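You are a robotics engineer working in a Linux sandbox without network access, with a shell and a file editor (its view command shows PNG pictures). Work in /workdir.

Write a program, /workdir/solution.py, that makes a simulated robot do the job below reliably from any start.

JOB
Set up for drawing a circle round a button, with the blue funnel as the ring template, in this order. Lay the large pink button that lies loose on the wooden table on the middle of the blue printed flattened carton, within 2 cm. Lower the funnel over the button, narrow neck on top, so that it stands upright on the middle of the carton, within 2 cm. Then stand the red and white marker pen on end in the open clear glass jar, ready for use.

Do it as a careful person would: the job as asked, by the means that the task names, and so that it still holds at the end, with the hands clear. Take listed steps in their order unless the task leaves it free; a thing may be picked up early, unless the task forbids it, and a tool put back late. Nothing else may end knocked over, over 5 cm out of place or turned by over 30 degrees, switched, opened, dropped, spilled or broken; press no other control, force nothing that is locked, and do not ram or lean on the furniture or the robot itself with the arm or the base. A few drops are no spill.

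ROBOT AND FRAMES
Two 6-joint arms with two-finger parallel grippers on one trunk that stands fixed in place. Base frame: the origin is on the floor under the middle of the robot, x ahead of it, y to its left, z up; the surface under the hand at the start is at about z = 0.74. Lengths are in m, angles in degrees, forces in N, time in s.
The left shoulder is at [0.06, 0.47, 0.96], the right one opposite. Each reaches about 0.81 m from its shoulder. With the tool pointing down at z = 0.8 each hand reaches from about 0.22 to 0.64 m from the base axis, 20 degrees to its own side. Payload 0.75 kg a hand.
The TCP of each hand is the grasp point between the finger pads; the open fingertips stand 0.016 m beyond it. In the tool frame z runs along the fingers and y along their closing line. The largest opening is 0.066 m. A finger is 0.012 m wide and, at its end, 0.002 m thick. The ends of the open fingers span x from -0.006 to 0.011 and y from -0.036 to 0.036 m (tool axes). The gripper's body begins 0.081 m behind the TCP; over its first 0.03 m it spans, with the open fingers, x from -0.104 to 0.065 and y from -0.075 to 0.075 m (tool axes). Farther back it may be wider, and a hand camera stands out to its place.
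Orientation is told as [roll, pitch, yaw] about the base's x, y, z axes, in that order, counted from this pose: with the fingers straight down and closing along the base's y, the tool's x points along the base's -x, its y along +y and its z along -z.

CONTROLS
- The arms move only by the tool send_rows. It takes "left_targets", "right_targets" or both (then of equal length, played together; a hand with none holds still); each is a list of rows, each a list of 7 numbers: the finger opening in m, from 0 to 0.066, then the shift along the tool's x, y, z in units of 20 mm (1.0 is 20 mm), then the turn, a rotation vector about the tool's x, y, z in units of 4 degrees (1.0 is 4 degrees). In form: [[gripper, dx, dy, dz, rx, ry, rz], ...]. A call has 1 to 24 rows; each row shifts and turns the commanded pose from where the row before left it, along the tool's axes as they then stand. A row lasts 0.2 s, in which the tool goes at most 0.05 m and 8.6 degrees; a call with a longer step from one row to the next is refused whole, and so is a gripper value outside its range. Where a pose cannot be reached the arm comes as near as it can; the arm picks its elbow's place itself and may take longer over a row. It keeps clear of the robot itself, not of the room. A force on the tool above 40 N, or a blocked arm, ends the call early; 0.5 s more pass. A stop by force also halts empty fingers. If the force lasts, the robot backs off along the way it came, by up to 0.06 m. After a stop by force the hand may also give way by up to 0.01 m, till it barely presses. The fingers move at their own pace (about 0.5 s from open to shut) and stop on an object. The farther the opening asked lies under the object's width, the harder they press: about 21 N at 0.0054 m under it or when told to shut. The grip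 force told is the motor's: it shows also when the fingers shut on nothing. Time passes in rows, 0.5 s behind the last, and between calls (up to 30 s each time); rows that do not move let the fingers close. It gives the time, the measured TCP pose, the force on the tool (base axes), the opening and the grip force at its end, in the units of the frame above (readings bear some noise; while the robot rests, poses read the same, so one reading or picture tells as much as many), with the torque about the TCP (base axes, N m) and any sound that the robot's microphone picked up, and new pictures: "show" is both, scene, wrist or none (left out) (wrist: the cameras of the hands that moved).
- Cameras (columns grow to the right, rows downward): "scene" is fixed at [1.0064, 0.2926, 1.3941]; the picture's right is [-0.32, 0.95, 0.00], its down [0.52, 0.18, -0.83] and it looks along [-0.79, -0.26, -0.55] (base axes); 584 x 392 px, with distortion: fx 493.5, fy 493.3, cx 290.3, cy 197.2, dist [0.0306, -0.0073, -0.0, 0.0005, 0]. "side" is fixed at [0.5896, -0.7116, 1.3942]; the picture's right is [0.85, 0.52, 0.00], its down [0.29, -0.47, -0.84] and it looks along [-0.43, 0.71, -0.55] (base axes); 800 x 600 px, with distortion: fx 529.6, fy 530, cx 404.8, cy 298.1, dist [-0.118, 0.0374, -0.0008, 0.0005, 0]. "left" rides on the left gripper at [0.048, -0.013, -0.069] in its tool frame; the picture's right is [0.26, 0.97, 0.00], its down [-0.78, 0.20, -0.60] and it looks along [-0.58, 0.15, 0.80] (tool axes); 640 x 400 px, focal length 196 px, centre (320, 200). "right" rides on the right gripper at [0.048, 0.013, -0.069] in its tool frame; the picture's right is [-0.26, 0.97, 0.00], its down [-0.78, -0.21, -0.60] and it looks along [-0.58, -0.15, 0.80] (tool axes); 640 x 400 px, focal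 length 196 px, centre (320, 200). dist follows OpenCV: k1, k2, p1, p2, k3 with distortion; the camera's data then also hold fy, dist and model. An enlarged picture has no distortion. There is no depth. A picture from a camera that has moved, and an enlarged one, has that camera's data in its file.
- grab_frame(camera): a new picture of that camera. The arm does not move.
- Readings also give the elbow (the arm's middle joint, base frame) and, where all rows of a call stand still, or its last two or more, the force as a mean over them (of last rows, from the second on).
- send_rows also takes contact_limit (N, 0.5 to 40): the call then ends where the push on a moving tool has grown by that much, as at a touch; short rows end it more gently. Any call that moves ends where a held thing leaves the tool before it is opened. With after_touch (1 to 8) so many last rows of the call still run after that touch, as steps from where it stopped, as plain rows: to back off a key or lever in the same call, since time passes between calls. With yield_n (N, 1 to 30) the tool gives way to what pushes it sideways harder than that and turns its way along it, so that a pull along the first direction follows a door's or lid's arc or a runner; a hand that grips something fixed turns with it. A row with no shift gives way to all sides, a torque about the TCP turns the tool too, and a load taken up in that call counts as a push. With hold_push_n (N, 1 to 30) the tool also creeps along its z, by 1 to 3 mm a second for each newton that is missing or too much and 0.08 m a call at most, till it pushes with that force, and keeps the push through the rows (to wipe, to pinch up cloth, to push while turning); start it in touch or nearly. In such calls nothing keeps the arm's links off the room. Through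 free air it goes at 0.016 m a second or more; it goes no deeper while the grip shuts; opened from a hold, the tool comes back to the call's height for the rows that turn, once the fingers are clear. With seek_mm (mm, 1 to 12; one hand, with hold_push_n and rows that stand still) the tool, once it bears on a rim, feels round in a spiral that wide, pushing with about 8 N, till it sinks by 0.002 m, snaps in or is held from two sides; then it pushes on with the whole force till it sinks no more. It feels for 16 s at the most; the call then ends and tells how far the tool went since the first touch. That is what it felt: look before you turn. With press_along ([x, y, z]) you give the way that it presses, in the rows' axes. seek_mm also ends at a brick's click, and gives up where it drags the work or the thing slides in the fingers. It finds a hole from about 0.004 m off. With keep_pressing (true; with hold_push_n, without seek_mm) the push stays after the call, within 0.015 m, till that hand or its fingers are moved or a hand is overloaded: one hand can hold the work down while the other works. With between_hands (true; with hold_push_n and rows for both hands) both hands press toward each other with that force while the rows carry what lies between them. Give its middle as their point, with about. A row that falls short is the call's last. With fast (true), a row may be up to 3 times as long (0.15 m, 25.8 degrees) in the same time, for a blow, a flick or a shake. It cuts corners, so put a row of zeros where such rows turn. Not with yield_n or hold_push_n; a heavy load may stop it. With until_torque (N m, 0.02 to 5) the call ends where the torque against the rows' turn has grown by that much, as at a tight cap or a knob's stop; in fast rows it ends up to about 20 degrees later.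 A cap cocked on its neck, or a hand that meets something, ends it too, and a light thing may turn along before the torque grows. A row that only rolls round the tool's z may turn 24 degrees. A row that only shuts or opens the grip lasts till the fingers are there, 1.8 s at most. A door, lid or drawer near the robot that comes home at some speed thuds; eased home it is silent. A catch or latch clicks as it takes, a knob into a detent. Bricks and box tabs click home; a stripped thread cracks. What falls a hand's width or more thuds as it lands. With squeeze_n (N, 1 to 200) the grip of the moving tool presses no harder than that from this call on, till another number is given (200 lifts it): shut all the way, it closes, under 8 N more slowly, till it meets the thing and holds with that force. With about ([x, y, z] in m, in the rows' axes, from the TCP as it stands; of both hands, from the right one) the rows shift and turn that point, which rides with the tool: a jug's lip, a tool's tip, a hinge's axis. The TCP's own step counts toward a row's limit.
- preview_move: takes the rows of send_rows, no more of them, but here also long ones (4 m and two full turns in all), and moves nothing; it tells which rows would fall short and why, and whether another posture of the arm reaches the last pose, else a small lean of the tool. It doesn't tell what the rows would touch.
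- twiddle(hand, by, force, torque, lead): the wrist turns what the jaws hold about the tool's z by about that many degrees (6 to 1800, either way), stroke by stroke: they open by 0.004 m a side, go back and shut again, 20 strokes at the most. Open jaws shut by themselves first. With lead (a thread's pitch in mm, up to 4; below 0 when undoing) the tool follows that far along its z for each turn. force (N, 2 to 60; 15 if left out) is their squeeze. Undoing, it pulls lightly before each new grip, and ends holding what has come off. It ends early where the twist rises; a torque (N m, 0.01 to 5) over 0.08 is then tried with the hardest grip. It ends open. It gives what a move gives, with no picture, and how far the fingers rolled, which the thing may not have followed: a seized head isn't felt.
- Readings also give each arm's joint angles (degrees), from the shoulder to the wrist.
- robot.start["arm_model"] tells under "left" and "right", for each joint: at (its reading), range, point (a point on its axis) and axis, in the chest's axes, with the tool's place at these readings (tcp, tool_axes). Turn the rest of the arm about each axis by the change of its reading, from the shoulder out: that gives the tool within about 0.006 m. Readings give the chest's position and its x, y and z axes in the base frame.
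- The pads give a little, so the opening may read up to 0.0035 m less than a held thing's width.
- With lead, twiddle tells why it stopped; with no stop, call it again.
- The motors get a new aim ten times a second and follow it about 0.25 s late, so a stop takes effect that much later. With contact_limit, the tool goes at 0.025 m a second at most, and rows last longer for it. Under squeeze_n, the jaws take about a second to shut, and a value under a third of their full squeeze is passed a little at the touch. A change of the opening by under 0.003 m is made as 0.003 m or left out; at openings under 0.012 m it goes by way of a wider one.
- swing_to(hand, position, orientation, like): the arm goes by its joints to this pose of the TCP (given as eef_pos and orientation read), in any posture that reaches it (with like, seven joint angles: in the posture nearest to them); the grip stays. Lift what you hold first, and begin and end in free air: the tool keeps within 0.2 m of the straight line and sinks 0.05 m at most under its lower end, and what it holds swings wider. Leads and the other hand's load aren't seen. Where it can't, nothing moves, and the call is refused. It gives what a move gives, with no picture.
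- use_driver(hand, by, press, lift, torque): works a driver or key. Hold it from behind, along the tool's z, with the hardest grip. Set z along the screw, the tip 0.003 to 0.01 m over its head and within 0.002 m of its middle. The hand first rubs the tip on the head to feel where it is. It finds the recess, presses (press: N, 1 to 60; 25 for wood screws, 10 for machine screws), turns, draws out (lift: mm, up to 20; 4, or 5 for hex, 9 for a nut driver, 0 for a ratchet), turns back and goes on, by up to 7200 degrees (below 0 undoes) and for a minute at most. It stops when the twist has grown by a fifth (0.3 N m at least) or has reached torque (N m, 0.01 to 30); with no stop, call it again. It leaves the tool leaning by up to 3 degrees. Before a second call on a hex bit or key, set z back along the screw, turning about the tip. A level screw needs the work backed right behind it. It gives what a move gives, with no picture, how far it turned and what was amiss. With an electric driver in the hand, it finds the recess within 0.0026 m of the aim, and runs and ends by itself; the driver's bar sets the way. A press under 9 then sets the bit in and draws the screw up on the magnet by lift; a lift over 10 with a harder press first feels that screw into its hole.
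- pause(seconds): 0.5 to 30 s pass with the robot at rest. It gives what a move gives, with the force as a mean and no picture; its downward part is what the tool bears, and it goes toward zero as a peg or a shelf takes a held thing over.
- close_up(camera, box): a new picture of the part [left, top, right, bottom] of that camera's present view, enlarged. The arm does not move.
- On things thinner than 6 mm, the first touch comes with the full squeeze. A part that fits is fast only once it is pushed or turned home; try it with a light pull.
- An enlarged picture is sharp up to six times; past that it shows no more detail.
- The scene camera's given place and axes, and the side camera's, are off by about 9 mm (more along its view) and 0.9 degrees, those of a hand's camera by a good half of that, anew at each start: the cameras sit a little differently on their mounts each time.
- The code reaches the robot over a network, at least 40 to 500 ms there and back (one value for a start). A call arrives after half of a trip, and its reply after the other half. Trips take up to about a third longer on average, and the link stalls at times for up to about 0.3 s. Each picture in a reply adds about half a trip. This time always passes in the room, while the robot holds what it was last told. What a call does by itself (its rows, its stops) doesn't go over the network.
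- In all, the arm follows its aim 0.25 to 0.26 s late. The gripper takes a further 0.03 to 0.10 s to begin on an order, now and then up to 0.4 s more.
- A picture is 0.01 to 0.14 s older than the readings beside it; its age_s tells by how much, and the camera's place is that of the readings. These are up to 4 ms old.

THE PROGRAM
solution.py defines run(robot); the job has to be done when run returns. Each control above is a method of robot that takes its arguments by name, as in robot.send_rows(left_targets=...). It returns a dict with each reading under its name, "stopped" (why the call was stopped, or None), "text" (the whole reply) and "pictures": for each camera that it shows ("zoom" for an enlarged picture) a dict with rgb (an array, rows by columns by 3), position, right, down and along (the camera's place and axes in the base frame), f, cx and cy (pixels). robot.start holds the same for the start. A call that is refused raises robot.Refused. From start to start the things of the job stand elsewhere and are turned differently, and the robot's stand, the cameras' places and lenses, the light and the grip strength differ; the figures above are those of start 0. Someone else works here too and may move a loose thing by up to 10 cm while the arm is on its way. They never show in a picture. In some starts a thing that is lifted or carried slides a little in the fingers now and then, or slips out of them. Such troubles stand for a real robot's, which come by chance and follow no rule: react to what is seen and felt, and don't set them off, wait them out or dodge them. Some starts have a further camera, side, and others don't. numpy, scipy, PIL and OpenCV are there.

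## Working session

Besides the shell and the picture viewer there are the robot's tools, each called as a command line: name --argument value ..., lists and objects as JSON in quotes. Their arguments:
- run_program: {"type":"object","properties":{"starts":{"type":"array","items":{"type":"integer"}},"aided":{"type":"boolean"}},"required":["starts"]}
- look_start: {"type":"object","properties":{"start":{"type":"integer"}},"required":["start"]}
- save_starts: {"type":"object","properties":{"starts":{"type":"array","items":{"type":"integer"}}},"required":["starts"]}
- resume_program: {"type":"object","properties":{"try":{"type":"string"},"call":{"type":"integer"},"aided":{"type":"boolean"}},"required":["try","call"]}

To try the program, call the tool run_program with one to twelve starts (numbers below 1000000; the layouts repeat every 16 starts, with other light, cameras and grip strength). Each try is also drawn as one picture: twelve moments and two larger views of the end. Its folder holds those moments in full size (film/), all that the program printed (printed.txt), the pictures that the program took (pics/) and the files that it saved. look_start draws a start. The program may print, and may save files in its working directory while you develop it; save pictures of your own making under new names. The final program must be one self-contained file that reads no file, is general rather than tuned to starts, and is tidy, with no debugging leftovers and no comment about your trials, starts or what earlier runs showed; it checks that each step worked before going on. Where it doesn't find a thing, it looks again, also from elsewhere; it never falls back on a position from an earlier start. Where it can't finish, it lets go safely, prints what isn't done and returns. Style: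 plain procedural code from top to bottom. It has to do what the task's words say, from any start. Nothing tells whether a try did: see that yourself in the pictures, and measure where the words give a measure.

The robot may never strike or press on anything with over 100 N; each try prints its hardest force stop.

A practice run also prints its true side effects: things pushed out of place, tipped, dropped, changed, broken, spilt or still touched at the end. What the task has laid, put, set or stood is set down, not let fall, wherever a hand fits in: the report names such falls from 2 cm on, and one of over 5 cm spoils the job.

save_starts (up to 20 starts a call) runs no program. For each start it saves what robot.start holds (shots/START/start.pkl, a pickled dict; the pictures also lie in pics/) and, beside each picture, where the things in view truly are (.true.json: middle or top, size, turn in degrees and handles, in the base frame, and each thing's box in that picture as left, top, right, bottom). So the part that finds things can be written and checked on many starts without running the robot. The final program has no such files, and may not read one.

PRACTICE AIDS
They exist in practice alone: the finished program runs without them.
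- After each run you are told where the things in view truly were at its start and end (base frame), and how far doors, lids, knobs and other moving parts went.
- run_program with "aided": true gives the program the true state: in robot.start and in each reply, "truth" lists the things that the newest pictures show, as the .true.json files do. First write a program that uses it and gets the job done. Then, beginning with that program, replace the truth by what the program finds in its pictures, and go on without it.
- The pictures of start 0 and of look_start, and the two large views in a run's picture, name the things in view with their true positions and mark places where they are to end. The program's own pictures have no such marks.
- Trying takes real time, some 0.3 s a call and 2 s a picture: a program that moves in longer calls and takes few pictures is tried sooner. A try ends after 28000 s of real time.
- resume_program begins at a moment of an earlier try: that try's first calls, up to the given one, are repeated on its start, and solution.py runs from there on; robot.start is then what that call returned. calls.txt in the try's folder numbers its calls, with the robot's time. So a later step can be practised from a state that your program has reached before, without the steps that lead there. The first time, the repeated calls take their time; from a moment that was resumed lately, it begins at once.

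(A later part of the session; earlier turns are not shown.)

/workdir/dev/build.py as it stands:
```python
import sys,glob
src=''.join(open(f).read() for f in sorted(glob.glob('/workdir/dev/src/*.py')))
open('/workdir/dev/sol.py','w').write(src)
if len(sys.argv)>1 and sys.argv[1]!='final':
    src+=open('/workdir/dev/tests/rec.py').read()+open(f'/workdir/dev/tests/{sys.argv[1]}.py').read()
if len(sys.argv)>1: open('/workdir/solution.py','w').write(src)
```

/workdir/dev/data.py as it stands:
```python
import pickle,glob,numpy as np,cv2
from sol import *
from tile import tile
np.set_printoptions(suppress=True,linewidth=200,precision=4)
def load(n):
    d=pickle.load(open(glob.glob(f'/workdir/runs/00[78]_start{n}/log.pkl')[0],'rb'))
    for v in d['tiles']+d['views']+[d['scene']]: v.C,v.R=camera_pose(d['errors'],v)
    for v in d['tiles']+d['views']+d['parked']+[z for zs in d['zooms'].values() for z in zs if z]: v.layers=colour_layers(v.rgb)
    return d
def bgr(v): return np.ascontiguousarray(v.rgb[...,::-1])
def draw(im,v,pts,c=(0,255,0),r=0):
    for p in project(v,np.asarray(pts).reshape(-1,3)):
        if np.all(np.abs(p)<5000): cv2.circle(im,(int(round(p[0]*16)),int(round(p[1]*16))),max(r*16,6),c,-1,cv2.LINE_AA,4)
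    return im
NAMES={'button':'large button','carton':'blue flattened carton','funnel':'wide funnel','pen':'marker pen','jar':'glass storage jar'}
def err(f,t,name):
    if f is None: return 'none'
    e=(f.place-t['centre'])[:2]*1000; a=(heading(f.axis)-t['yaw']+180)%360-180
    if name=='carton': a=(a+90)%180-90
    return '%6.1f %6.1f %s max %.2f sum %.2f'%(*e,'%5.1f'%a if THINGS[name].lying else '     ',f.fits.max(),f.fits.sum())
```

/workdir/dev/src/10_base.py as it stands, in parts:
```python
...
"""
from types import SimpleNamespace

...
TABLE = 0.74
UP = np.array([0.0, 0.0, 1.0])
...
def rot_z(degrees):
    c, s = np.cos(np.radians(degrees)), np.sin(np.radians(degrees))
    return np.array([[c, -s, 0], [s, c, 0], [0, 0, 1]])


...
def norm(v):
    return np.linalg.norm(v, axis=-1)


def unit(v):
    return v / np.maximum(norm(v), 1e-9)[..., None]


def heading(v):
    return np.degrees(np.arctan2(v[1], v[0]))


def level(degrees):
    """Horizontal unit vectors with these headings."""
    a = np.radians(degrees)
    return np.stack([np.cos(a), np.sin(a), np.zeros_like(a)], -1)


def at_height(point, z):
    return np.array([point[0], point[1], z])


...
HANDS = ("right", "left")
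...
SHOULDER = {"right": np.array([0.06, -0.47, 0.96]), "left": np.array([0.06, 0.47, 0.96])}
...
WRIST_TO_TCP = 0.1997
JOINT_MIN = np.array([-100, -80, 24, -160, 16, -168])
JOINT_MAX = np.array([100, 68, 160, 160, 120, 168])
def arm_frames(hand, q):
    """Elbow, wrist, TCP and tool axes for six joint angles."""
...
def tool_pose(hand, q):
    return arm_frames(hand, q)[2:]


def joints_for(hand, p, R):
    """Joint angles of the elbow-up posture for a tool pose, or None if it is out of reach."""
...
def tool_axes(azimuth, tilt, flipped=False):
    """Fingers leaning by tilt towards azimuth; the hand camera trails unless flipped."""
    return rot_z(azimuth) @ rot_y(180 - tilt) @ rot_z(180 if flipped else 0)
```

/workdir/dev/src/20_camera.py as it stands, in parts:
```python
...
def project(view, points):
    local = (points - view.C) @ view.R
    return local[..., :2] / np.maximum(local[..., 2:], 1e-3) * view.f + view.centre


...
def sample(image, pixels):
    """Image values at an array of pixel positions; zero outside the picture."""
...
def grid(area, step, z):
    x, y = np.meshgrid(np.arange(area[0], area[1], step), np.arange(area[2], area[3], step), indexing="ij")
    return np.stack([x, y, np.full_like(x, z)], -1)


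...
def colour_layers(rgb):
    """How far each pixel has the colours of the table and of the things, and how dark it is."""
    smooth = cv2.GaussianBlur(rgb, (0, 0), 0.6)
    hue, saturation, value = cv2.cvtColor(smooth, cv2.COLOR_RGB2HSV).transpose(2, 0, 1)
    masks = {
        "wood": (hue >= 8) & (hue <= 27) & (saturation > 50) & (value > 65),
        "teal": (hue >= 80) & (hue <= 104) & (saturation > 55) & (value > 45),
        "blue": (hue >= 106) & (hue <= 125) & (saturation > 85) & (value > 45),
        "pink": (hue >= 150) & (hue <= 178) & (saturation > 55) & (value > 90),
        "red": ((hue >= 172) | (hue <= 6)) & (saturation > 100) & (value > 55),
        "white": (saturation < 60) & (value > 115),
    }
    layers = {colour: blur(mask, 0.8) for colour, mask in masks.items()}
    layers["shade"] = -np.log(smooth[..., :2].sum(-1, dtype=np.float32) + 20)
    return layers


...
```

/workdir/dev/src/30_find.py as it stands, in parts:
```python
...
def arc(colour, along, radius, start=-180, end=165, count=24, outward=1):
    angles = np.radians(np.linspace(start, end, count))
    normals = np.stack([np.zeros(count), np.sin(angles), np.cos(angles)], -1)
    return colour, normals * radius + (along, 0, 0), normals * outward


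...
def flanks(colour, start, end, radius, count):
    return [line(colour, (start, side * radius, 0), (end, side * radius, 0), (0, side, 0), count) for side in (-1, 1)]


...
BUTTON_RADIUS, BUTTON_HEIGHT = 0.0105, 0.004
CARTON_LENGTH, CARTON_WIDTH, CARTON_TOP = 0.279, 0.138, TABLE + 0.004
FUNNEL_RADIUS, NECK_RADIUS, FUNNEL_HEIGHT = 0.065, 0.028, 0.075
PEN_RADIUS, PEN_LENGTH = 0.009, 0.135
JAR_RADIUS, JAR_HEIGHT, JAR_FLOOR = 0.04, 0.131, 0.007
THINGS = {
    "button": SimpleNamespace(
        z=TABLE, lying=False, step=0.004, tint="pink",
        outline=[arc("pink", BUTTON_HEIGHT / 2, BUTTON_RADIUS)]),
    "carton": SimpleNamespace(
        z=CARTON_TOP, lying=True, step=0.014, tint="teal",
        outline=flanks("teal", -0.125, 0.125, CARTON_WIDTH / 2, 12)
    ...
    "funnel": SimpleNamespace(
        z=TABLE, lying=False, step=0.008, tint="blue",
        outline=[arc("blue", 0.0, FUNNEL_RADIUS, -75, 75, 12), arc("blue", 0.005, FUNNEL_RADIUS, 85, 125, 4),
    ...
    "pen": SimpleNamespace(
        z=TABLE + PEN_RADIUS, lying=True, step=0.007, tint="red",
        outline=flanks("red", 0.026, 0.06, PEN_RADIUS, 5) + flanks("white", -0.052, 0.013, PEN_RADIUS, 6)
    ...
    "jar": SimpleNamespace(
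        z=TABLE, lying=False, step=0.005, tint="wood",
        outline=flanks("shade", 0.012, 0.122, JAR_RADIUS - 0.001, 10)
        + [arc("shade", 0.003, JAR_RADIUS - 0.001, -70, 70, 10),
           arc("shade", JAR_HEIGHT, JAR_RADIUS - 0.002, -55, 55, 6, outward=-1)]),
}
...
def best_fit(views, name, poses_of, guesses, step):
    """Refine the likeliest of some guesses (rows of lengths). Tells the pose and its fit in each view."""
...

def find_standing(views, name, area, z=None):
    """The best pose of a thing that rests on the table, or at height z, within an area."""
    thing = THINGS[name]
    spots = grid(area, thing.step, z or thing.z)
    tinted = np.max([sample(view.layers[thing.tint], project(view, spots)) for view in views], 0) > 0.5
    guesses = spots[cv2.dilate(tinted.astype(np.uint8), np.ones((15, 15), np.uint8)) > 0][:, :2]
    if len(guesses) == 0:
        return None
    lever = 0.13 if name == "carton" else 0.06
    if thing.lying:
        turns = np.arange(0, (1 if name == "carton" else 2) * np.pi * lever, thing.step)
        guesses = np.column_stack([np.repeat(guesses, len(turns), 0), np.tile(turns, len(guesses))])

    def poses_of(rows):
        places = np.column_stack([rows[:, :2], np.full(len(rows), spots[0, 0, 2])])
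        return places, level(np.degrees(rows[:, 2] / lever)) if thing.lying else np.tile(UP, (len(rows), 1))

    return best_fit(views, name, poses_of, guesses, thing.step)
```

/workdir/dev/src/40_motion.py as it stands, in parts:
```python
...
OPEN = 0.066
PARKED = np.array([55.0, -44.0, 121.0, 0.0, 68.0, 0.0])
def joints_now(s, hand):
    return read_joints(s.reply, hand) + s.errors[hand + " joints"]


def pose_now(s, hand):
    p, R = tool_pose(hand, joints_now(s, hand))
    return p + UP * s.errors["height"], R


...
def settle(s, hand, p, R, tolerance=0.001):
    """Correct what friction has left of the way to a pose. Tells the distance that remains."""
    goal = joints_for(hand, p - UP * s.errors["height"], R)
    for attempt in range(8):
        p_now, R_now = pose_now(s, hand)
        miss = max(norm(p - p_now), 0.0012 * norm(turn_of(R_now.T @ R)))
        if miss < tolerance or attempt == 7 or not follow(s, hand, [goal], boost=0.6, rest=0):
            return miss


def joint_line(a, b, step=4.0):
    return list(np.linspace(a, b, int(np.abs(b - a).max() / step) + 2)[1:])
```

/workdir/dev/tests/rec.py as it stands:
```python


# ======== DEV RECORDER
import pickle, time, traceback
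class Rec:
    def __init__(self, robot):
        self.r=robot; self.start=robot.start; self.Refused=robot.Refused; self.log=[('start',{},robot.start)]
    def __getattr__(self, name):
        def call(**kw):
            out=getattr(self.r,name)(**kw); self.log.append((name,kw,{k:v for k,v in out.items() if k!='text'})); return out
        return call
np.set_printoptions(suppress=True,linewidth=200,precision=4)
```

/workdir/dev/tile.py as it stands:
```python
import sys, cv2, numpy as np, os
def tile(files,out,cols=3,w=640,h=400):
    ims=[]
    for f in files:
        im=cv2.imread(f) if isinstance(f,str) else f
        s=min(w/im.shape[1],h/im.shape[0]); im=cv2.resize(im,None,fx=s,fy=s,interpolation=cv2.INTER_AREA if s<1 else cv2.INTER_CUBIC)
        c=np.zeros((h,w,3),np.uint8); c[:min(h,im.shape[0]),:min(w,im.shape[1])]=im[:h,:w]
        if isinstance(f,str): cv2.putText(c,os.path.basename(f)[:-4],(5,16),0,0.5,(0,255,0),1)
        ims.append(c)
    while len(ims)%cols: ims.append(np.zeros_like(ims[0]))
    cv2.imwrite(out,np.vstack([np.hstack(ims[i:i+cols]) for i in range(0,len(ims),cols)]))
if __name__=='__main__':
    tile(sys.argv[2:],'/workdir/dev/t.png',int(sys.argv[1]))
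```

View /workdir/dev/t.png

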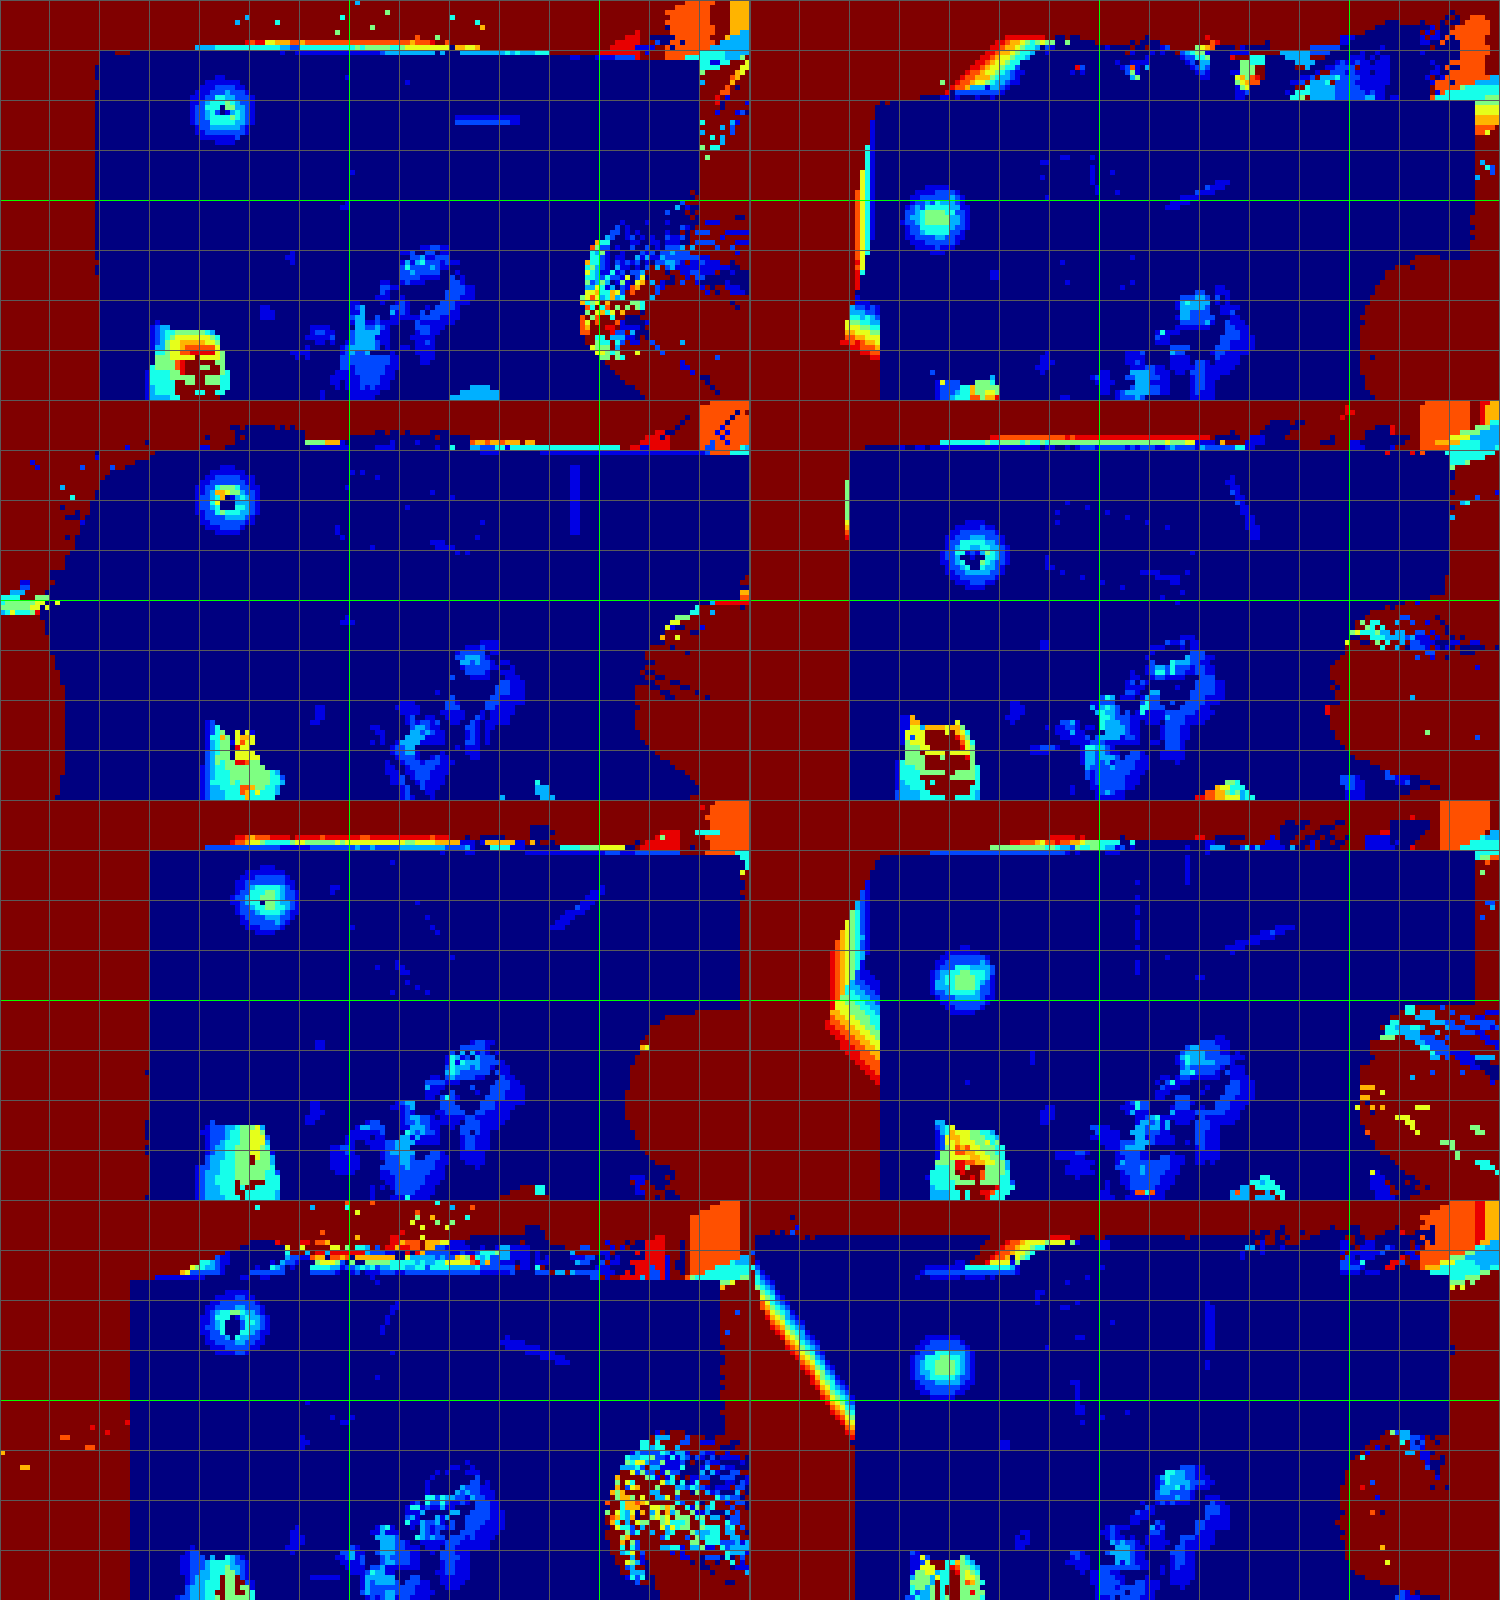

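```bash
cd /workdir/dev; cat > f9.py <<'E'
from data import *
for n in range(16,32):
    d=pickle.load(open(glob.glob(f'/workdir/runs/00[78]_start{n}/log.pkl')[0],'rb')); e=d['errors']
    print(n,e['height']*1000,e['right joints'],e['left joints'])
import glob
for f in sorted(glob.glob('/workdir/shots/*/start.pkl'))[:8]:
    s=pickle.load(open(f,'rb')); print(f,s['chest position'] if 'chest position' in s else [k for k in s],s.get('chest axes'))
E
python3 f9.py
```

```text
16 [0.0878] [ 0.248  -0.3321  0.6974  0.0071  0.3449 -1.2455] [-0.4275  0.1118 -0.0552  0.8741  2.565  -0.3954]
17 [0.9503] [ 0.8676 -0.0083  0.3678 -3.8814 -2.0406  0.508 ] [ 0.3693  0.7256 -1.4181 -0.2487 -1.1406  0.6071]
18 [-0.4803] [-0.2339  0.1674 -0.259  -0.9567  0.2549 -0.7754] [ 2.8996  0.2225 -0.4129 -6.0107 -3.4368 -1.4917]
19 [1.0525] [ 0.4111  0.1165  0.1618 -0.8747 -0.2146 -2.7127] [-0.2399  0.1877 -0.0204 -0.37    1.2038 -2.1117]
20 [-0.5169] [ 0.1059  0.2324 -0.4289 -0.0929  0.1591  1.4234] [-0.2114 -0.0018 -0.1049  0.6973 -0.1399  0.8274]
21 [-1.2395] [-1.1339 -0.4564  0.53    3.9945 -0.378  -1.0802] [-1.1336 -0.203   0.1833  2.6957  0.9837 -2.3398]
22 [-2.6078] [-2.1712  0.0532 -0.7509  4.1573  3.8986 -0.1892] [ 2.0228  0.1818 -0.0694 -3.2246 -1.6396  0.8939]
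23 [0.9721] [ 0.0422 -0.0164  0.5588 -2.1991  1.3117 -2.0043] [-0.3391  0.1615 -0.4268  2.3391  0.7551 -1.4698]
24 [-0.8306] [-1.2406 -0.353   0.5671  1.254   1.0523 -0.7974] [ 0.0282 -0.06   -0.3875  1.9667 -0.5538 -0.6386]
25 [-0.4455] [ 2.0383  0.4161 -0.7291 -3.7622 -1.8151 -1.0945] [ 0.4161  0.2077 -0.2216 -3.7759  1.351   0.7162]
26 [0.172] [-0.3304 -0.1288  0.4203 -0.862   0.5219 -2.1325] [ 1.6413  0.3916 -0.5436 -3.1079 -0.8154  5.4   ]
27 [-0.2136] [ 1.1716  0.1414  0.1713 -5.4864  0.0755 -1.6037] [-0.7596 -0.1445 -0.1304  3.8987 -1.5525  3.2324]
28 [0.392] [ 1.5089 -0.0441  0.3226 -2.0298 -3.0532 -3.0625] [-0.6766 -0.0159  0.3903 -0.6588  0.8157 -1.1539]
29 [-1.9209] [-0.614   0.2215 -0.7417  1.1659  2.3096  0.2055] [ 0.724  -0.3184  0.5304 -1.2387 -1.714  -4.7774]
30 [-1.0952] [-0.3395  0.1269 -0.594   2.1154 -0.6494 -0.8165] [-0.1595 -0.0295 -0.0693 -0.5929  0.5262  0.0872]
31 [-1.468] [ 1.0953 -0.0459 -0.013  -2.3822 -1.2883 -3.1652] [-0.1101  0.0464 -0.4653 -0.1523  0.5185  3.2934]
/workdir/shots/0/start.pkl [0.0001, -0.0, 0.9601] [[1.0, 0.0004, 0.0], [-0.0004, 1.0, 0.0], [0.0, 0.0, 1.0]]
/workdir/shots/1/start.pkl [-0.0001, -0.0, 0.96] [[1.0, 0.0, 0.0], [0.0, 1.0, 0.0], [0.0, 0.0, 1.0]]
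/workdir/shots/10/start.pkl [-0.0, -0.0001, 0.9602] [[1.0, 0.0, 0.0], [0.0, 1.0, 0.0], [0.0, 0.0, 1.0]]
/workdir/shots/100/start.pkl [0.0001, -0.0001, 0.9601] [[1.0, 0.0, 0.0], [0.0, 1.0, 0.0], [0.0, 0.0, 1.0]]
/workdir/shots/101/start.pkl [0.0001, -0.0, 0.9601] [[1.0, 0.0, 0.0], [0.0, 1.0, 0.0], [0.0, 0.0, 1.0]]
/workdir/shots/102/start.pkl [0.0, -0.0001, 0.9599] [[1.0, 0.0004, 0.0], [-0.0004, 1.0, 0.0], [0.0, 0.0, 1.0]]
/workdir/shots/103/start.pkl [-0.0003, -0.0001, 0.9599] [[1.0, 0.0004, 0.0], [-0.0004, 1.0, 0.0], [0.0, 0.0, 1.0]]
/workdir/shots/104/start.pkl [0.0001, -0.0001, 0.9603] [[1.0, 0.0004, 0.0], [-0.0004, 1.0, 0.0], [0.0, 0.0, 1.0]]
```

```bash
cd /workdir/dev; python3 - <<'E'
p='src/30_find.py'; t=open(p).read()
t=t.replace('''flanks("shade", 0.012, 0.122, JAR_RADIUS - 0.001, 10)
        + [arc("shade", 0.003, JAR_RADIUS - 0.001, -70, 70, 10),
           arc("shade", JAR_HEIGHT, JAR_RADIUS - 0.002, -55, 55, 6, outward=-1)]''','''flanks("shade", 0.012, 0.122, 0.0395, 10)
        + [arc("shade", 0.003, 0.041, -70, 70, 10), arc("shade", JAR_HEIGHT, 0.0355, -55, 55, 6, outward=-1)]''')
t=t.replace('z=TABLE, lying=False, step=0.004, tint="pink",','height=0, lying=False, step=0.004, tint="pink", sure=0.7,')
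t=t.replace('z=CARTON_TOP, lying=True, step=0.014, tint="teal",','height=CARTON_HEIGHT, lying=True, step=0.014, tint="teal", sure=0.42,')
t=t.replace('z=TABLE, lying=False, step=0.008, tint="blue",','height=0, lying=False, step=0.008, tint="blue", sure=0.42,')
t=t.replace('z=TABLE + PEN_RADIUS, lying=True, step=0.007, tint="red",','height=PEN_RADIUS, lying=True, step=0.007, tint="red", sure=0.55,')
t=t.replace('z=TABLE, lying=False, step=0.005, tint="wood",','height=0, lying=False, step=0.005, tint="wood", sure=0.42,')
t=t.replace('CARTON_LENGTH, CARTON_WIDTH, CARTON_TOP = 0.279, 0.138, TABLE + 0.004','CARTON_LENGTH, CARTON_WIDTH, CARTON_HEIGHT = 0.279, 0.138, 0.004')
t=t[:t.index('def find_standing')]
t+='''def ground(s, points, border=0.0):
    """Height of the table or the carton under points."""
    if "carton" not in s.things:
        return np.full(points.shape[:-1], TABLE)
    carton = s.things["carton"]
    offsets = points - carton.place
    inside = ((np.abs(offsets @ carton.axis) < CARTON_LENGTH / 2 + border)
              & (np.abs(offsets @ np.cross(UP, carton.axis)) < CARTON_WIDTH / 2 + border))
    return TABLE + CARTON_HEIGHT * inside


def square(middle, half):
    return middle[0] - half, middle[0] + half, middle[1] - half, middle[1] + half


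def find_resting(s, views, name, area):
    """The best pose of a thing that rests on the table or the carton within an area, or None."""
    thing = THINGS[name]
    spots = grid(area, thing.step, TABLE + thing.height)
    tinted = np.max([sample(view.layers[thing.tint], project(view, spots)) for view in views], 0) > 0.5
    guesses = spots[cv2.dilate(tinted.astype(np.uint8), np.ones((13, 13), np.uint8)) > 0][:, :2]
    if len(guesses) == 0:
        return None
    lever = 0.13 if name == "carton" else 0.06
    if thing.lying:
        turns = np.arange(0, (1 if name == "carton" else 2) * np.pi * lever, thing.step)
        guesses = np.column_stack([np.repeat(guesses, len(turns), 0), np.tile(turns, len(guesses))])

    def poses_of(rows):
        places = np.pad(rows[:, :2], ((0, 0), (0, 1)))
        places[:, 2] = thing.height + (TABLE if name == "carton" else ground(s, places))
        return places, level(np.degrees(rows[:, 2] / lever)) if thing.lying else np.tile(UP, (len(rows), 1))

    return best_fit(views, name, poses_of, guesses, thing.step)


def notice(s, views, name, area):
    """Note where a thing rests if the views show it clearly, or partly where it was last seen."""
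    found, before = find_resting(s, views, name, area) if views else None, s.things.get(name)
    if found is None:
        return False
    unmoved = before is not None and norm(found.place - before.place) < 0.006
    if found.fits.max() < THINGS[name].sure * (0.5 if unmoved else 1):
        return False
    s.things[name] = found
    return True


def find_held_pen(s, views):
    """The pen's pose after it has slid or turned between the fingers, or None if it is not seen."""
    p, R = pose_now(s, s.grip.hand)

    def poses_of(rows):
        turns = Rotation.from_rotvec(np.outer(rows[:, 2] / 0.08, (0, 1, 0)))
        places = turns.apply(s.grip.place) + np.outer(rows[:, 0], (1, 0, 0)) + np.outer(rows[:, 1], (0, 0, 1))
        return p + places @ R.T, turns.apply(s.grip.axis) @ R.T

    guesses = (np.array(list(np.ndindex(13, 13, 25))) - (6, 6, 12)) * 0.005
    found = best_fit(views, "pen", poses_of, guesses, 0.005)
    return found if found.fits.max() > 0.35 else None


def find_pen_in_jar(s, views):
    """The pose of the pen if it stands on either end in the jar, else None."""
    floor = s.things["jar"].place + UP * JAR_FLOOR
    guesses = (np.array(list(np.ndindex(9, 9, 9, 9))) - 4) * 0.007
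    for cap in (1, -1):
        def poses_of(rows):
            feet, tops = (np.pad(part, ((0, 0), (0, 1))) for part in (rows[:, :2], rows[:, 2:]))
            axes = unit(tops + UP * 0.128 - feet)
            return floor + feet + axes * PEN_LENGTH / 2, axes * cap

        found = best_fit(views, "pen", poses_of, guesses, 0.007)
        if found.fits.max() > THINGS["pen"].sure:
            return found
    return None
'''
open(p,'w').write(t)
p='src/20_camera.py'; t=open(p).read()
t=t.replace('(hue >= 150) & (hue <= 178)','(hue >= 150) & (hue <= 177)')
open(p,'w').write(t)
E
cat > src/45_clear.py <<'E'


# ---------------------------------------------------------------- keeping clear
# Shapes are rows of x, y, z and a radius, in tool axes.

CLUTTER_AREA, CLUTTER_STEP = (0.33, 0.9, -0.7, 0.8), 0.01


def finger_points(z, across):
    """Points of a shut finger's inner and outer face at these depths, so many across."""
    x = np.linspace(np.interp(z, (-0.055, 0.016), (-0.027, -0.002)),
                    np.interp(z, (-0.052, -0.037, 0.016), (0.028, 0.019, 0.008)), across)
    faces = (np.interp(z, (-0.058, 0.016), (0.008, 0)), np.interp(z, (-0.045, -0.02, 0.016), (0.028, 0.019, 0.002)))
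    return [np.stack(np.broadcast_arrays(x, y, z), -1).reshape(-1, 3) for y in faces]


def block(start, end, half_width):
    """Points that fill the gripper's width along a line of (x, z)."""
    spine = np.linspace(start, end, int(norm(np.subtract(end, start)) / 0.02) + 2)
    return [(x, y, z) for x, z in spine for y in np.linspace(-half_width, half_width, int(half_width / 0.012) + 2)]


def with_radius(points, radius):
    return np.column_stack([points, np.full(len(points), radius)])


FINGER = np.vstack(finger_points(np.linspace(0.016, -0.072, 23), 2))
PAD = finger_points(np.linspace(0.016, -0.01, 53), 41)[0] * (1, 0, 1)
BODY = np.vstack([
    with_radius(block((-0.018, -0.073), (0.018, -0.073), 0.076) + block((-0.036, -0.098), (0.03, -0.098), 0.076)
                + block((0.04, -0.071), (0.065, -0.071), 0.03) + block((0.065, -0.094), (0.03, -0.11), 0.03)
                + block((-0.101, -0.094), (-0.045, -0.118), 0.024) + block((-0.115, -0.119), (-0.074, -0.138), 0.024),
                0.004),
    with_radius(np.linspace((0, 0, -0.12), (0, 0, -WRIST_TO_TCP), 5), 0.042)])


def hand_shape(opening, grip=None):
    """The gripper at this opening, with the thing that it holds."""
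    finger = FINGER + (0, opening / 2, 0)
    parts = [with_radius(finger, 0), with_radius(finger * (1, -1, 1), 0), BODY]
    if grip and grip.name == "pen":
        along = np.linspace(-1, 1, 10) * (PEN_LENGTH / 2 - PEN_RADIUS)
        parts.append(with_radius(grip.place + np.outer(along, grip.axis), PEN_RADIUS))
    if grip and grip.name == "funnel":
        spokes = Rotation.from_rotvec(np.outer(range(0, 360, 15), grip.axis), degrees=True).apply((0, 1, 0))
        parts.append(with_radius(grip.place + FUNNEL_RADIUS * spokes, 0))
    return np.vstack(parts)


def gaps_to(name, thing, points):
    """Rough distances from points to the funnel, the pen or the wall of the jar."""
    offsets = points - thing.place
    out, up = norm(offsets[..., :2]), offsets[..., 2]
    if name == "jar":
        return np.maximum(np.abs(out - JAR_RADIUS + 0.002) - 0.002, up - JAR_HEIGHT)
    if name == "funnel":
        return np.minimum(np.maximum(out - NECK_RADIUS, up - FUNNEL_HEIGHT),
                          np.maximum(out - FUNNEL_RADIUS, (out + up - FUNNEL_HEIGHT) * 0.7))
    along = np.clip(offsets @ thing.axis, -PEN_LENGTH / 2, PEN_LENGTH / 2)
    return norm(offsets - along[..., None] * thing.axis) - PEN_RADIUS


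def map_clutter(s, views):
    """How high other things may stand at each spot: up to where some view sees wood behind them."""
    spots = grid(CLUTTER_AREA, CLUTTER_STEP, TABLE)
    cells = spots + np.arange(0.005, 0.2, 0.02)[:, None, None, None] * UP
    clear = np.max([sample(view.layers["wood"], project(view, cells)) for view in views], 0) > 0.9
    known = ground(s, spots, 0.02) > TABLE
    for name, radius in (("button", 0.025), ("funnel", 0.09), ("pen", 0.085)):
        known |= norm((spots - s.things[name].place)[..., :2]) < radius
    heights = np.where(known, 0, 0.02 * np.sum(np.cumsum(clear, 0) == 0, 0)).astype(np.float32)
    s.clutter = cv2.dilate(cv2.medianBlur(heights, 3), np.ones((3, 3), np.uint8))


def clutter_height(s, points):
    return sample(s.clutter, (points[..., 1::-1] - CLUTTER_AREA[2::-2]) / CLUTTER_STEP)


def clearance(s, hand, q, shape, spare=None):
    """Least height of the hand over the ground, and least distance to all else but one thing."""
    elbow, wrist, p, R = arm_frames(hand, q)
    points = np.vstack([p + shape[:, :3] @ R.T, np.linspace(wrist, elbow, 8)]) + UP * s.errors["height"]
    radii = np.append(shape[:, 3], np.full(8, 0.04))
    gaps = [gaps_to(name, thing, points) for name, thing in s.things.items()
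            if name in ("funnel", "pen", "jar") and name != spare]
    gaps.append(np.maximum(points[:, 0] - 0.175, points[:, 2] - 0.83))
    for side in HANDS:
        out = norm((points - SHOULDER[side])[:, :2])
        gaps += [np.maximum(out - 0.1, points[:, 2] - 0.88), np.maximum(out - 0.06, points[:, 2] - 1.0)]
        if side != hand:
            p_other, R_other = pose_now(s, side)
            gaps.append(norm(points - p_other + 0.1 * R_other[:, 2]) - 0.135)
    floor = np.maximum(ground(s, points, 0.003), TABLE + clutter_height(s, points))
    return np.min(points[:, 2] - floor - radii), np.min(np.min(gaps, 0) - radii)


def vertical_line(s, hand, p, R, rise):
    """Joint angles from a pose straight up by rise, as far as the arm follows."""
    path = []
    for z in np.linspace(0, rise, int(abs(rise) / 0.01) + 2):
        q = reach(s, hand, p + UP * z, R)
        if q is None or (path and np.abs(q - path[-1]).max() > 20):
            break
        path.append(q)
    return path


def route(s, hand, goal, shape):
    """The lowest way to a posture that keeps clear: straight up, across, and straight down."""
    start = joints_now(s, hand)
    up, down = ([q] + vertical_line(s, hand, *true_pose(s, hand, q), 0.25)[1:] for q in (start, goal))
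    tops = [(a, b) for a in range(0, len(up), 3) for b in range(0, len(down), 3)]
    for margin in (0.024, 0.012, 0.004):
        for via in ([], [PARKED]):
            for a, b in sorted(tops, key=sum):
                corners = [up[a], *via, down[b]]
                across = [q for leg in zip(corners, corners[1:]) for q in joint_line(*leg, 3.0)]
                if all(min(clearance(s, hand, q, shape)) > margin for q in [up[a]] + across):
                    return up[1:a + 1] + across + down[:b][::-1]
    return None
E
cat > src/50_plan.py <<'E'


# ---------------------------------------------------------------- choosing grasps and placings

HOVER = 0.05
JAR_HOVER = JAR_HEIGHT - JAR_FLOOR + 0.035
ON_THE_MIDDLE = 0.012
# Heights of the lowest fingertip corner and of the contact over the thing's ground; widths as read when held.
GRASPS = {
    "button": SimpleNamespace(tips=(0.0,), contact=0.002, opening=0.038, squeeze=200, widths=(0.014, 0.024)),
    "funnel": SimpleNamespace(tips=(0.052,), contact=0.056, opening=OPEN, squeeze=14, widths=(0.045, 0.06)),
    "pen": SimpleNamespace(tips=(0.001, 0.005), contact=0.009, opening=0.038, squeeze=200, widths=(0.012, 0.023)),
}
PEN_RELEASE = 0.029


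def is_on_middle(s, name):
    return name in s.things and norm((s.things[name].place - s.things["carton"].place)[:2]) < ON_THE_MIDDLE


def rate(s, hand, p, R, hover, shape, cost, spare=None):
    """A pose as a plan, with a cost for tight spots and awkward postures; None if it won't do."""
    low, high = reach(s, hand, p, R), reach(s, hand, p + UP * hover, R)
    if low is None or high is None or np.abs(high - low).max() > 60:
        return None
    height, room = clearance(s, hand, low, shape, spare)
    if height < -0.001 or room < 0.002:
        return None
    slack = np.min([low - JOINT_MIN, high - JOINT_MIN, JOINT_MAX - low, JOINT_MAX - high], (0, 2)).min()
    cost += 0.01 / min(room, 0.04) + 6 / (3 + min(slack, 25)) + np.abs(high - joints_now(s, hand)).sum() / 250
    return SimpleNamespace(hand=hand, p=p, R=R, hover=hover, above=high, cost=cost)


def by_cost(plans):
    return sorted((plan for plan in plans if plan), key=lambda plan: plan.cost)


def grasp_plans(s, name, at_an_end):
    """Ways to grip a thing, cheapest first. The pen is gripped aslant near an end to go into the jar."""
    thing, grasp = s.things[name], GRASPS[name]
    if name != "pen":
        ways = [(thing.place, azimuth, tilt, tilt / 25) for azimuth in range(0, 360, 15) for tilt in range(0, 46, 5)]
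    elif at_an_end:
        ways = [(thing.place + thing.axis * end * (PEN_LENGTH / 2 - 0.015), heading(-end * thing.axis), tilt,
                 (45 - tilt) / 15 + 0.5 * (end < 0)) for end in (1, -1) for tilt in (45, 40, 35)]
    else:
        ways = [(thing.place + thing.axis * along, heading(end * thing.axis), tilt, tilt / 25 + abs(along) * 30)
                for along in (0, -0.025, 0.025, -0.05, 0.05) for end in (1, -1) for tilt in (0, 15, 30, 45)]
    shape, plans = hand_shape(grasp.opening), []
    for (spot, azimuth, tilt, cost), tips, flipped in product(ways, grasp.tips, (False, True)):
        R = tool_axes(azimuth, tilt, flipped)
        pad = PAD @ R.T
        lift = tips - pad[:, 2].min()
        contact = pad[np.abs(pad[:, 2] + lift - grasp.contact) < 0.0015].mean(0)
        p = at_height(spot - contact, ground(s, thing.place) + lift)
        for hand in HANDS:
            plan = rate(s, hand, p, R, HOVER, shape, cost + 0.5 * flipped + 250 * (tips - grasp.tips[0]), name)
            if plan:
                plan.grip = SimpleNamespace(name=name, hand=hand, place=R.T @ (thing.place - p), axis=R.T @ thing.axis)
                plans.append(plan)
    return by_cost(plans)


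def turned_up(direction):
    """Tool orientations that bring a direction in tool axes upright."""
    upright = Rotation.align_vectors([UP], [direction])[0].as_matrix()
    return [rot_z(yaw) @ upright for yaw in range(0, 360, 10)]


def resting_plans(s, grip, spot):
    """Ways to set the held thing down on a spot as it lay before, cheapest first."""
    up = grip.axis
    if grip.name == "pen":
        up = np.cross((0, 1, 0), grip.axis) * np.sign(grip.axis[0])
    place = at_height(spot, ground(s, spot) + THINGS[grip.name].height)
    shape = hand_shape(GRASPS[grip.name].opening, grip)
    plans = []
    for R in turned_up(up):
        p = place - R @ grip.place
        p[2] = max(p[2], ground(s, spot) - (PAD @ R[2]).min())
        plans.append(rate(s, grip.hand, p, R, HOVER, shape, 0))
    return by_cost(plans)


def goal_plans(s, grip):
    """Ways to bring the held thing to where the job wants it, cheapest first."""
    if grip.name == "funnel" and not is_on_middle(s, "button"):
        return []
    if grip.name != "pen":
        return resting_plans(s, grip, s.things["carton"].place)
    middle = s.things["jar"].place + UP * (JAR_FLOOR + PEN_LENGTH / 2)
    shape = hand_shape(PEN_RELEASE, grip)
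    return by_cost(rate(s, grip.hand, middle + level(heading(R[:, 2])) * aside + UP * short - R @ grip.place, R,
                        JAR_HOVER, shape, 60 * aside + 400 * short)
                   for R in turned_up(grip.axis * np.sign(-grip.place @ grip.axis))
                   for aside, short in ((0.008, 0), (0.014, 0), (0.014, 0.005)))


def direct_grasp(s, name):
    """The best grasp from which the same hand can bring the thing to its goal, or None."""
    others = SimpleNamespace(**{**vars(s), "things": {k: v for k, v in s.things.items() if k != name}})
    best, least = None, np.inf
    for plan in grasp_plans(s, name, True):
        if plan.cost + 0.5 > least:
            break
        placings = goal_plans(others, plan.grip)
        if placings and plan.cost + placings[0].cost < least:
            best, least = plan, plan.cost + placings[0].cost
    return best


def aside_plan(s, grip):
    """A way to set the held thing down on bare table, where possible so that a direct grasp follows."""
    radius = {"button": 0.05, "funnel": 0.085, "pen": 0.08}[grip.name]
    here, fallback = pose_now(s, grip.hand)[0], None
    for spot in sorted(grid((0.38, 0.56, -0.35, 0.46), 0.04, TABLE).reshape(-1, 3), key=lambda spot: norm(spot - here)):
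        patch = spot + np.vstack([level(np.arange(0, 360, 20)) * radius * part for part in (0.3, 0.65, 1)])
        if np.any(ground(s, patch) + clutter_height(s, patch) > TABLE) or any(
                gaps_to(name, s.things[name], patch).min() < 0.015 for name in ("funnel", "pen", "jar") if name in s.things):
            continue
        for plan in resting_plans(s, grip, spot)[:36 if grip.name == "pen" else 1]:
            fallback = fallback or plan
            laid = SimpleNamespace(place=plan.p + plan.R @ grip.place, axis=plan.R @ grip.axis)
            onward = direct_grasp(SimpleNamespace(**{**vars(s), "things": {**s.things, grip.name: laid}}), grip.name)
            if onward and onward.cost < 4:
                return plan
    return fallback
E
python3 - <<'E'
p='/workdir/dev/src/40_motion.py'; t=open(p).read()
t=t.replace('''def pose_now(s, hand):
    p, R = tool_pose(hand, joints_now(s, hand))
    return p + UP * s.errors["height"], R
''','''def true_pose(s, hand, q):
    p, R = tool_pose(hand, q)
    return p + UP * s.errors["height"], R


def pose_now(s, hand):
    return true_pose(s, hand, joints_now(s, hand))


def reach(s, hand, p, R):
    return joints_for(hand, p - UP * s.errors["height"], R)
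''')
t=t.replace('goal = joints_for(hand, p - UP * s.errors["height"], R)\n    for','goal = reach(s, hand, p, R)\n    for')
open(p,'w').write(t)
p='/workdir/dev/src/10_base.py'; t=open(p).read()
t=t.replace('from types import','from itertools import product\nfrom types import')
open(p,'w').write(t)
E
python3 build.py
cat > g1.py <<'E'
from data import *
import time,sys
def fake(n):
    d=load(n); s=SimpleNamespace(errors=d['errors'],things={},grip=None,reply={h+'_joint angles':np.insert(PARKED,2,0) for h in HANDS})
    vs=d['tiles']+d['views']
    for k in ('carton','button','funnel','pen','jar'):
        assert notice(s,vs,k,square(d['truth'][NAMES[k]]['centre'],.06)),k
    map_clutter(s,vs+d['parked'])
    return s
if __name__=='__main__':
    pickle.dump({n:fake(n) for n in range(16,32)},open('fakes.pkl','wb'))
E
cat > g2.py <<'E'
from data import *
import time,sys
S=pickle.load(open('fakes.pkl','rb'))
def desc(s,p):
    if not p: return 'NONE'
    q=reach(s,p.hand,p.p,p.R)
    return '%s az %4.0f tilt %2.0f flip %d cost %.1f q %s'%(p.hand[0],heading(p.R[:,2]),np.degrees(np.arccos(-p.R[2,2]-1e-12 if p.R[2,2]<-1+1e-9 and 0 else min(1,-p.R[2,2]))),p.R[2,0]>1e-6,p.cost,np.round(q).astype(int))
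if __name__=='__main__':
  for name in ('button','funnel','pen'):
    for n,s in S.items():
        t0=time.time(); p=direct_grasp(s,name); t1=time.time()-t0
        th=s.things.pop(name); g=goal_plans(s,p.grip)[0] if p else None
        print(n%16,name,desc(s,p),'->',desc(s,g),'%.1fs'%t1, ('cap' if p.grip.place@p.grip.axis<0 else 'plug') if p and name=='pen' else '')
        s.things[name]=th
        if name!='pen': th.place=s.things['carton'].place.copy()
E
export OMP_NUM_THREADS=1; python3 g1.py; python3 g2.py
```

```text
Traceback (most recent call last):
  File "/workdir/dev/g2.py", line 11, in <module>
    t0=time.time(); p=direct_grasp(s,name); t1=time.time()-t0
                      ~~~~~~~~~~~~^^^^^^^^
  File "/workdir/dev/sol.py", line 804, in direct_grasp
    for plan in grasp_plans(s, name, True):
                ~~~~~~~~~~~^^^^^^^^^^^^^^^
  File "/workdir/dev/sol.py", line 758, in grasp_plans
    plan = rate(s, hand, p, R, HOVER, shape, cost + 0.5 * flipped + 250 * (tips - grasp.tips[0]), name)
  File "/workdir/dev/sol.py", line 730, in rate
    slack = np.min([low - JOINT_MIN, high - JOINT_MIN, JOINT_MAX - low, JOINT_MAX - high], (0, 2)).min()
            ~~~~~~^^^^^^^^^^^^^^^^^^^^^^^^^^^^^^^^^^^^^^^^^^^^^^^^^^^^^^^^^^^^^^^^^^^^^^^^^^^^^^^^
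numpy.exceptions.AxisError: axis 2 is out of bounds for array of dimension 2
```

```bash
cd /workdir/dev; sed -i 's/JOINT_MAX - high\], (0, 2)).min()/JOINT_MAX - high])/' src/50_plan.py; python3 build.py; wc -l sol.py; OMP_NUM_THREADS=1 python3 g2.py
```

```text
863 sol.py
0 button r az   30 tilt 10 flip 0 cost 1.6 q [31 48 75  0 47  1] -> r az   50 tilt 10 flip 0 cost 1.3 q [52 55 59  0 56  2] 2.1s 
1 button r az   30 tilt 20 flip 0 cost 2.4 q [33 59 53 -1 47  3] -> r az   60 tilt 20 flip 0 cost 1.2 q [61 43 86 -1 31  2] 0.4s 
2 button r az   30 tilt 25 flip 0 cost 2.7 q [33 60 53 -2 42  4] -> r az   60 tilt 25 flip 0 cost 1.3 q [56 49 76  3 31 -6] 0.3s 
3 button r az   15 tilt 25 flip 0 cost 2.7 q [25 57 61 -7 38 14] -> r az   40 tilt 25 flip 0 cost 1.7 q [43 61 51 -2 43  4] 0.3s 
4 button r az   45 tilt 30 flip 0 cost 2.8 q [44 60 55  1 35 -2] -> r az   60 tilt 30 flip 0 cost 1.5 q [65 56 62 -5 32  9] 0.4s 
5 button r az   45 tilt 25 flip 0 cost 2.9 q [ 32  62  49   8  45 -17] -> r az   60 tilt 25 flip 0 cost 1.6 q [63 59 55 -2 41  4] 0.3s 
6 button r az   30 tilt 15 flip 0 cost 2.3 q [34 61 48 -1 56  5] -> r az   70 tilt 15 flip 0 cost 1.2 q [ 61  41  89   4  36 -12] 0.6s 
7 button r az   30 tilt 20 flip 0 cost 2.4 q [35 59 54 -2 47  6] -> r az   60 tilt 20 flip 0 cost 1.3 q [56 53 66  2 41 -6] 0.4s 
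8 button r az   45 tilt 25 flip 0 cost 2.9 q [ 37  63  48   5  45 -11] -> r az   60 tilt 25 flip 0 cost 1.4 q [62 54 64 -2 36  3] 0.2s 
9 button r az   30 tilt 10 flip 0 cost 1.9 q [28 57 57  0 57 -2] -> r az   50 tilt 10 flip 0 cost 1.1 q [52 47 76 -1 47  2] 0.7s 
10 button r az   30 tilt 10 flip 0 cost 1.8 q [33 54 63 -1 53  3] -> r az   60 tilt 10 flip 0 cost 1.4 q [63 56 57 -1 57  3] 1.6s 
11 button r az   30 tilt 25 flip 0 cost 2.6 q [39 57 59 -6 39 13] -> r az   60 tilt 25 flip 0 cost 1.4 q [60 56 61  0 38  1] 0.3s 
12 button r az   30 tilt 30 flip 0 cost 2.7 q [31 55 65 -1 30  2] -> r az   70 tilt 30 flip 0 cost 1.6 q [67 59 56  3 35 -5] 0.3s 
13 button r az   45 tilt 20 flip 0 cost 2.4 q [ 34  58  56   5  47 -14] -> r az   60 tilt 20 flip 0 cost 1.4 q [61 56 59 -1 45  2] 0.4s 
14 button r az   30 tilt 25 flip 0 cost 2.9 q [29 63 46  0 45 -1] -> r az   50 tilt 25 flip 0 cost 1.3 q [50 52 69  0 34 -1] 0.3s 
15 button r az   30 tilt 20 flip 0 cost 2.5 q [37 61 49 -3 50  8] -> r az   50 tilt 20 flip 0 cost 1.2 q [56 48 76 -3 36  8] 0.4s 
0 funnel r az   15 tilt  5 flip 0 cost 1.3 q [ 37   2 145  -4  29  25] -> r az   50 tilt  5 flip 0 cost 1.4 q [52 55 48  0 72  2] 2.3s 
1 funnel r az   30 tilt  0 flip 0 cost 0.9 q [ 45  11 132   0  38  15] -> r az   60 tilt  0 flip 0 cost 1.3 q [61 51 58  0 72  1] 1.4s 
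2 funnel r az   45 tilt  5 flip 0 cost 1.1 q [ 39  13 128   1  35  -7] -> r az   60 tilt  5 flip 0 cost 1.6 q [57 59 41  0 75 -4] 1.7s 
3 funnel r az   15 tilt 20 flip 0 cost 2.1 q [ 16  29 102  -1  29   2] -> r az   40 tilt 20 flip 0 cost 1.6 q [43 60 40 -1 59  3] 1.3s 
4 funnel r az  -60 tilt 20 flip 0 cost 2.1 q [ 54  18 122 -23  51 131] -> r az   60 tilt 20 flip 0 cost 1.5 q [65 58 45 -2 57  6] 1.6s 
5 funnel r az   45 tilt 20 flip 0 cost 2.0 q [40 31 97  3 32 -8] -> r az   60 tilt 20 flip 0 cost 1.5 q [63 58 46 -1 57  3] 1.2s 
6 funnel r az   30 tilt  0 flip 0 cost 0.9 q [ 31  13 126   0  41   1] -> r az   60 tilt  0 flip 0 cost 1.1 q [62 44 70  0 66  2] 0.9s 
7 funnel r az   30 tilt 10 flip 0 cost 1.4 q [ 32  21 115  -1  34   3] -> r az   60 tilt 10 flip 0 cost 1.4 q [56 56 47  1 67 -4] 1.4s 
8 funnel r az   60 tilt 15 flip 0 cost 1.8 q [ 50  15 125   6  25 -15] -> r az   60 tilt 15 flip 0 cost 1.4 q [62 57 47 -1 62  2] 1.5s 
9 funnel r az   30 tilt  0 flip 0 cost 1.0 q [ 22  24 108   0  48  -8] -> r az   50 tilt  0 flip 0 cost 1.2 q [52 49 60  0 71  2] 1.4s 
10 funnel r az   45 tilt  5 flip 0 cost 1.1 q [ 40  18 120   1  38  -6] -> r az   60 tilt  5 flip 0 cost 1.5 q [63 56 46  0 73  3] 2.0s 
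11 funnel r az   45 tilt 15 flip 0 cost 1.7 q [ 39  28 102   3  35  -8] -> r az   60 tilt 15 flip 0 cost 1.6 q [60 60 41  0 65  0] 1.3s 
12 funnel r az  -30 tilt 25 flip 0 cost 2.4 q [ 36  26 109 -37  40  94] -> r az   70 tilt 25 flip 0 cost 1.5 q [67 57 48  2 50 -4] 1.6s 
13 funnel r az   45 tilt 15 flip 0 cost 1.6 q [ 41  29 101   2  36  -5] -> r az   60 tilt 15 flip 0 cost 1.4 q [61 55 49  0 61  1] 1.2s 
14 funnel r az   30 tilt 10 flip 0 cost 1.4 q [ 28  26 104   1  39  -3] -> r az   50 tilt 10 flip 0 cost 1.5 q [50 58 42  0 69  0] 1.2s 
15 funnel r az   45 tilt  5 flip 0 cost 1.1 q [ 40  17 120   1  38  -6] -> r az   60 tilt  5 flip 0 cost 1.3 q [55 53 53  0 69 -5] 2.0s 
0 pen l az  106 tilt 45 flip 1 cost 3.1 q [ 62  61  61  -9 102 -11] -> l az   40 tilt 45 flip 0 cost 5.2 q [ 46   7 135 -61  54 131] 0.3s cap
1 pen NONE -> NONE 0.0s 
2 pen l az  -89 tilt 45 flip 1 cost 2.0 q [  1  31 137  79  46  18] -> l az   20 tilt 45 flip 0 cost 5.3 q [ 42  27 100 -60  46 104] 0.5s cap
3 pen NONE -> NONE 0.0s 
4 pen NONE -> NONE 0.0s 
5 pen l az  -77 tilt 45 flip 1 cost 2.5 q [-28  30 137  64  49  16] -> l az   20 tilt 45 flip 0 cost 5.3 q [ 35  18 117 -70  38 110] 0.4s plug
6 pen l az  163 tilt 45 flip 1 cost 3.6 q [ 33  63  55  11 105  14] -> l az   30 tilt 45 flip 0 cost 5.2 q [ 36  18 116 -65  46 114] 0.4s plug
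7 pen l az -155 tilt 35 flip 1 cost 3.8 q [ 16  40 102  24  68  26] -> l az   20 tilt 55 flip 0 cost 6.4 q [ 37  26 109 -83  44 121] 0.2s cap
8 pen l az  128 tilt 35 flip 0 cost 4.5 q [ 23  34 112 -18  67 163] -> l az   30 tilt 55 flip 1 cost 8.8 q [ 44  26 109 -73  55 -55] 0.1s cap
9 pen l az -180 tilt 45 flip 1 cost 4.1 q [ 27  65  52  19 104  25] -> l az   20 tilt 45 flip 0 cost 5.1 q [ 48  11 129 -69  45 122] 0.5s cap
10 pen NONE -> NONE 0.0s 
11 pen l az   17 tilt 40 flip 0 cost 3.5 q [ 58  27 137 -86  39 155] -> l az   30 tilt 50 flip 1 cost 6.7 q [ 33  27 104 -69  47 -67] 0.2s plug
12 pen l az  -69 tilt 45 flip 1 cost 2.7 q [ -8  29 142  95  44  11] -> l az   30 tilt 45 flip 0 cost 5.4 q [ 24  22 110 -67  39 106] 0.8s plug
13 pen NONE -> NONE 0.0s 
14 pen NONE -> NONE 0.0s 
15 pen l az   72 tilt 45 flip 1 cost 1.7 q [ 47  41 106 -42  66 -31] -> l az   20 tilt 45 flip 0 cost 5.3 q [ 40  28 100 -61  45 102] 0.7s cap
```

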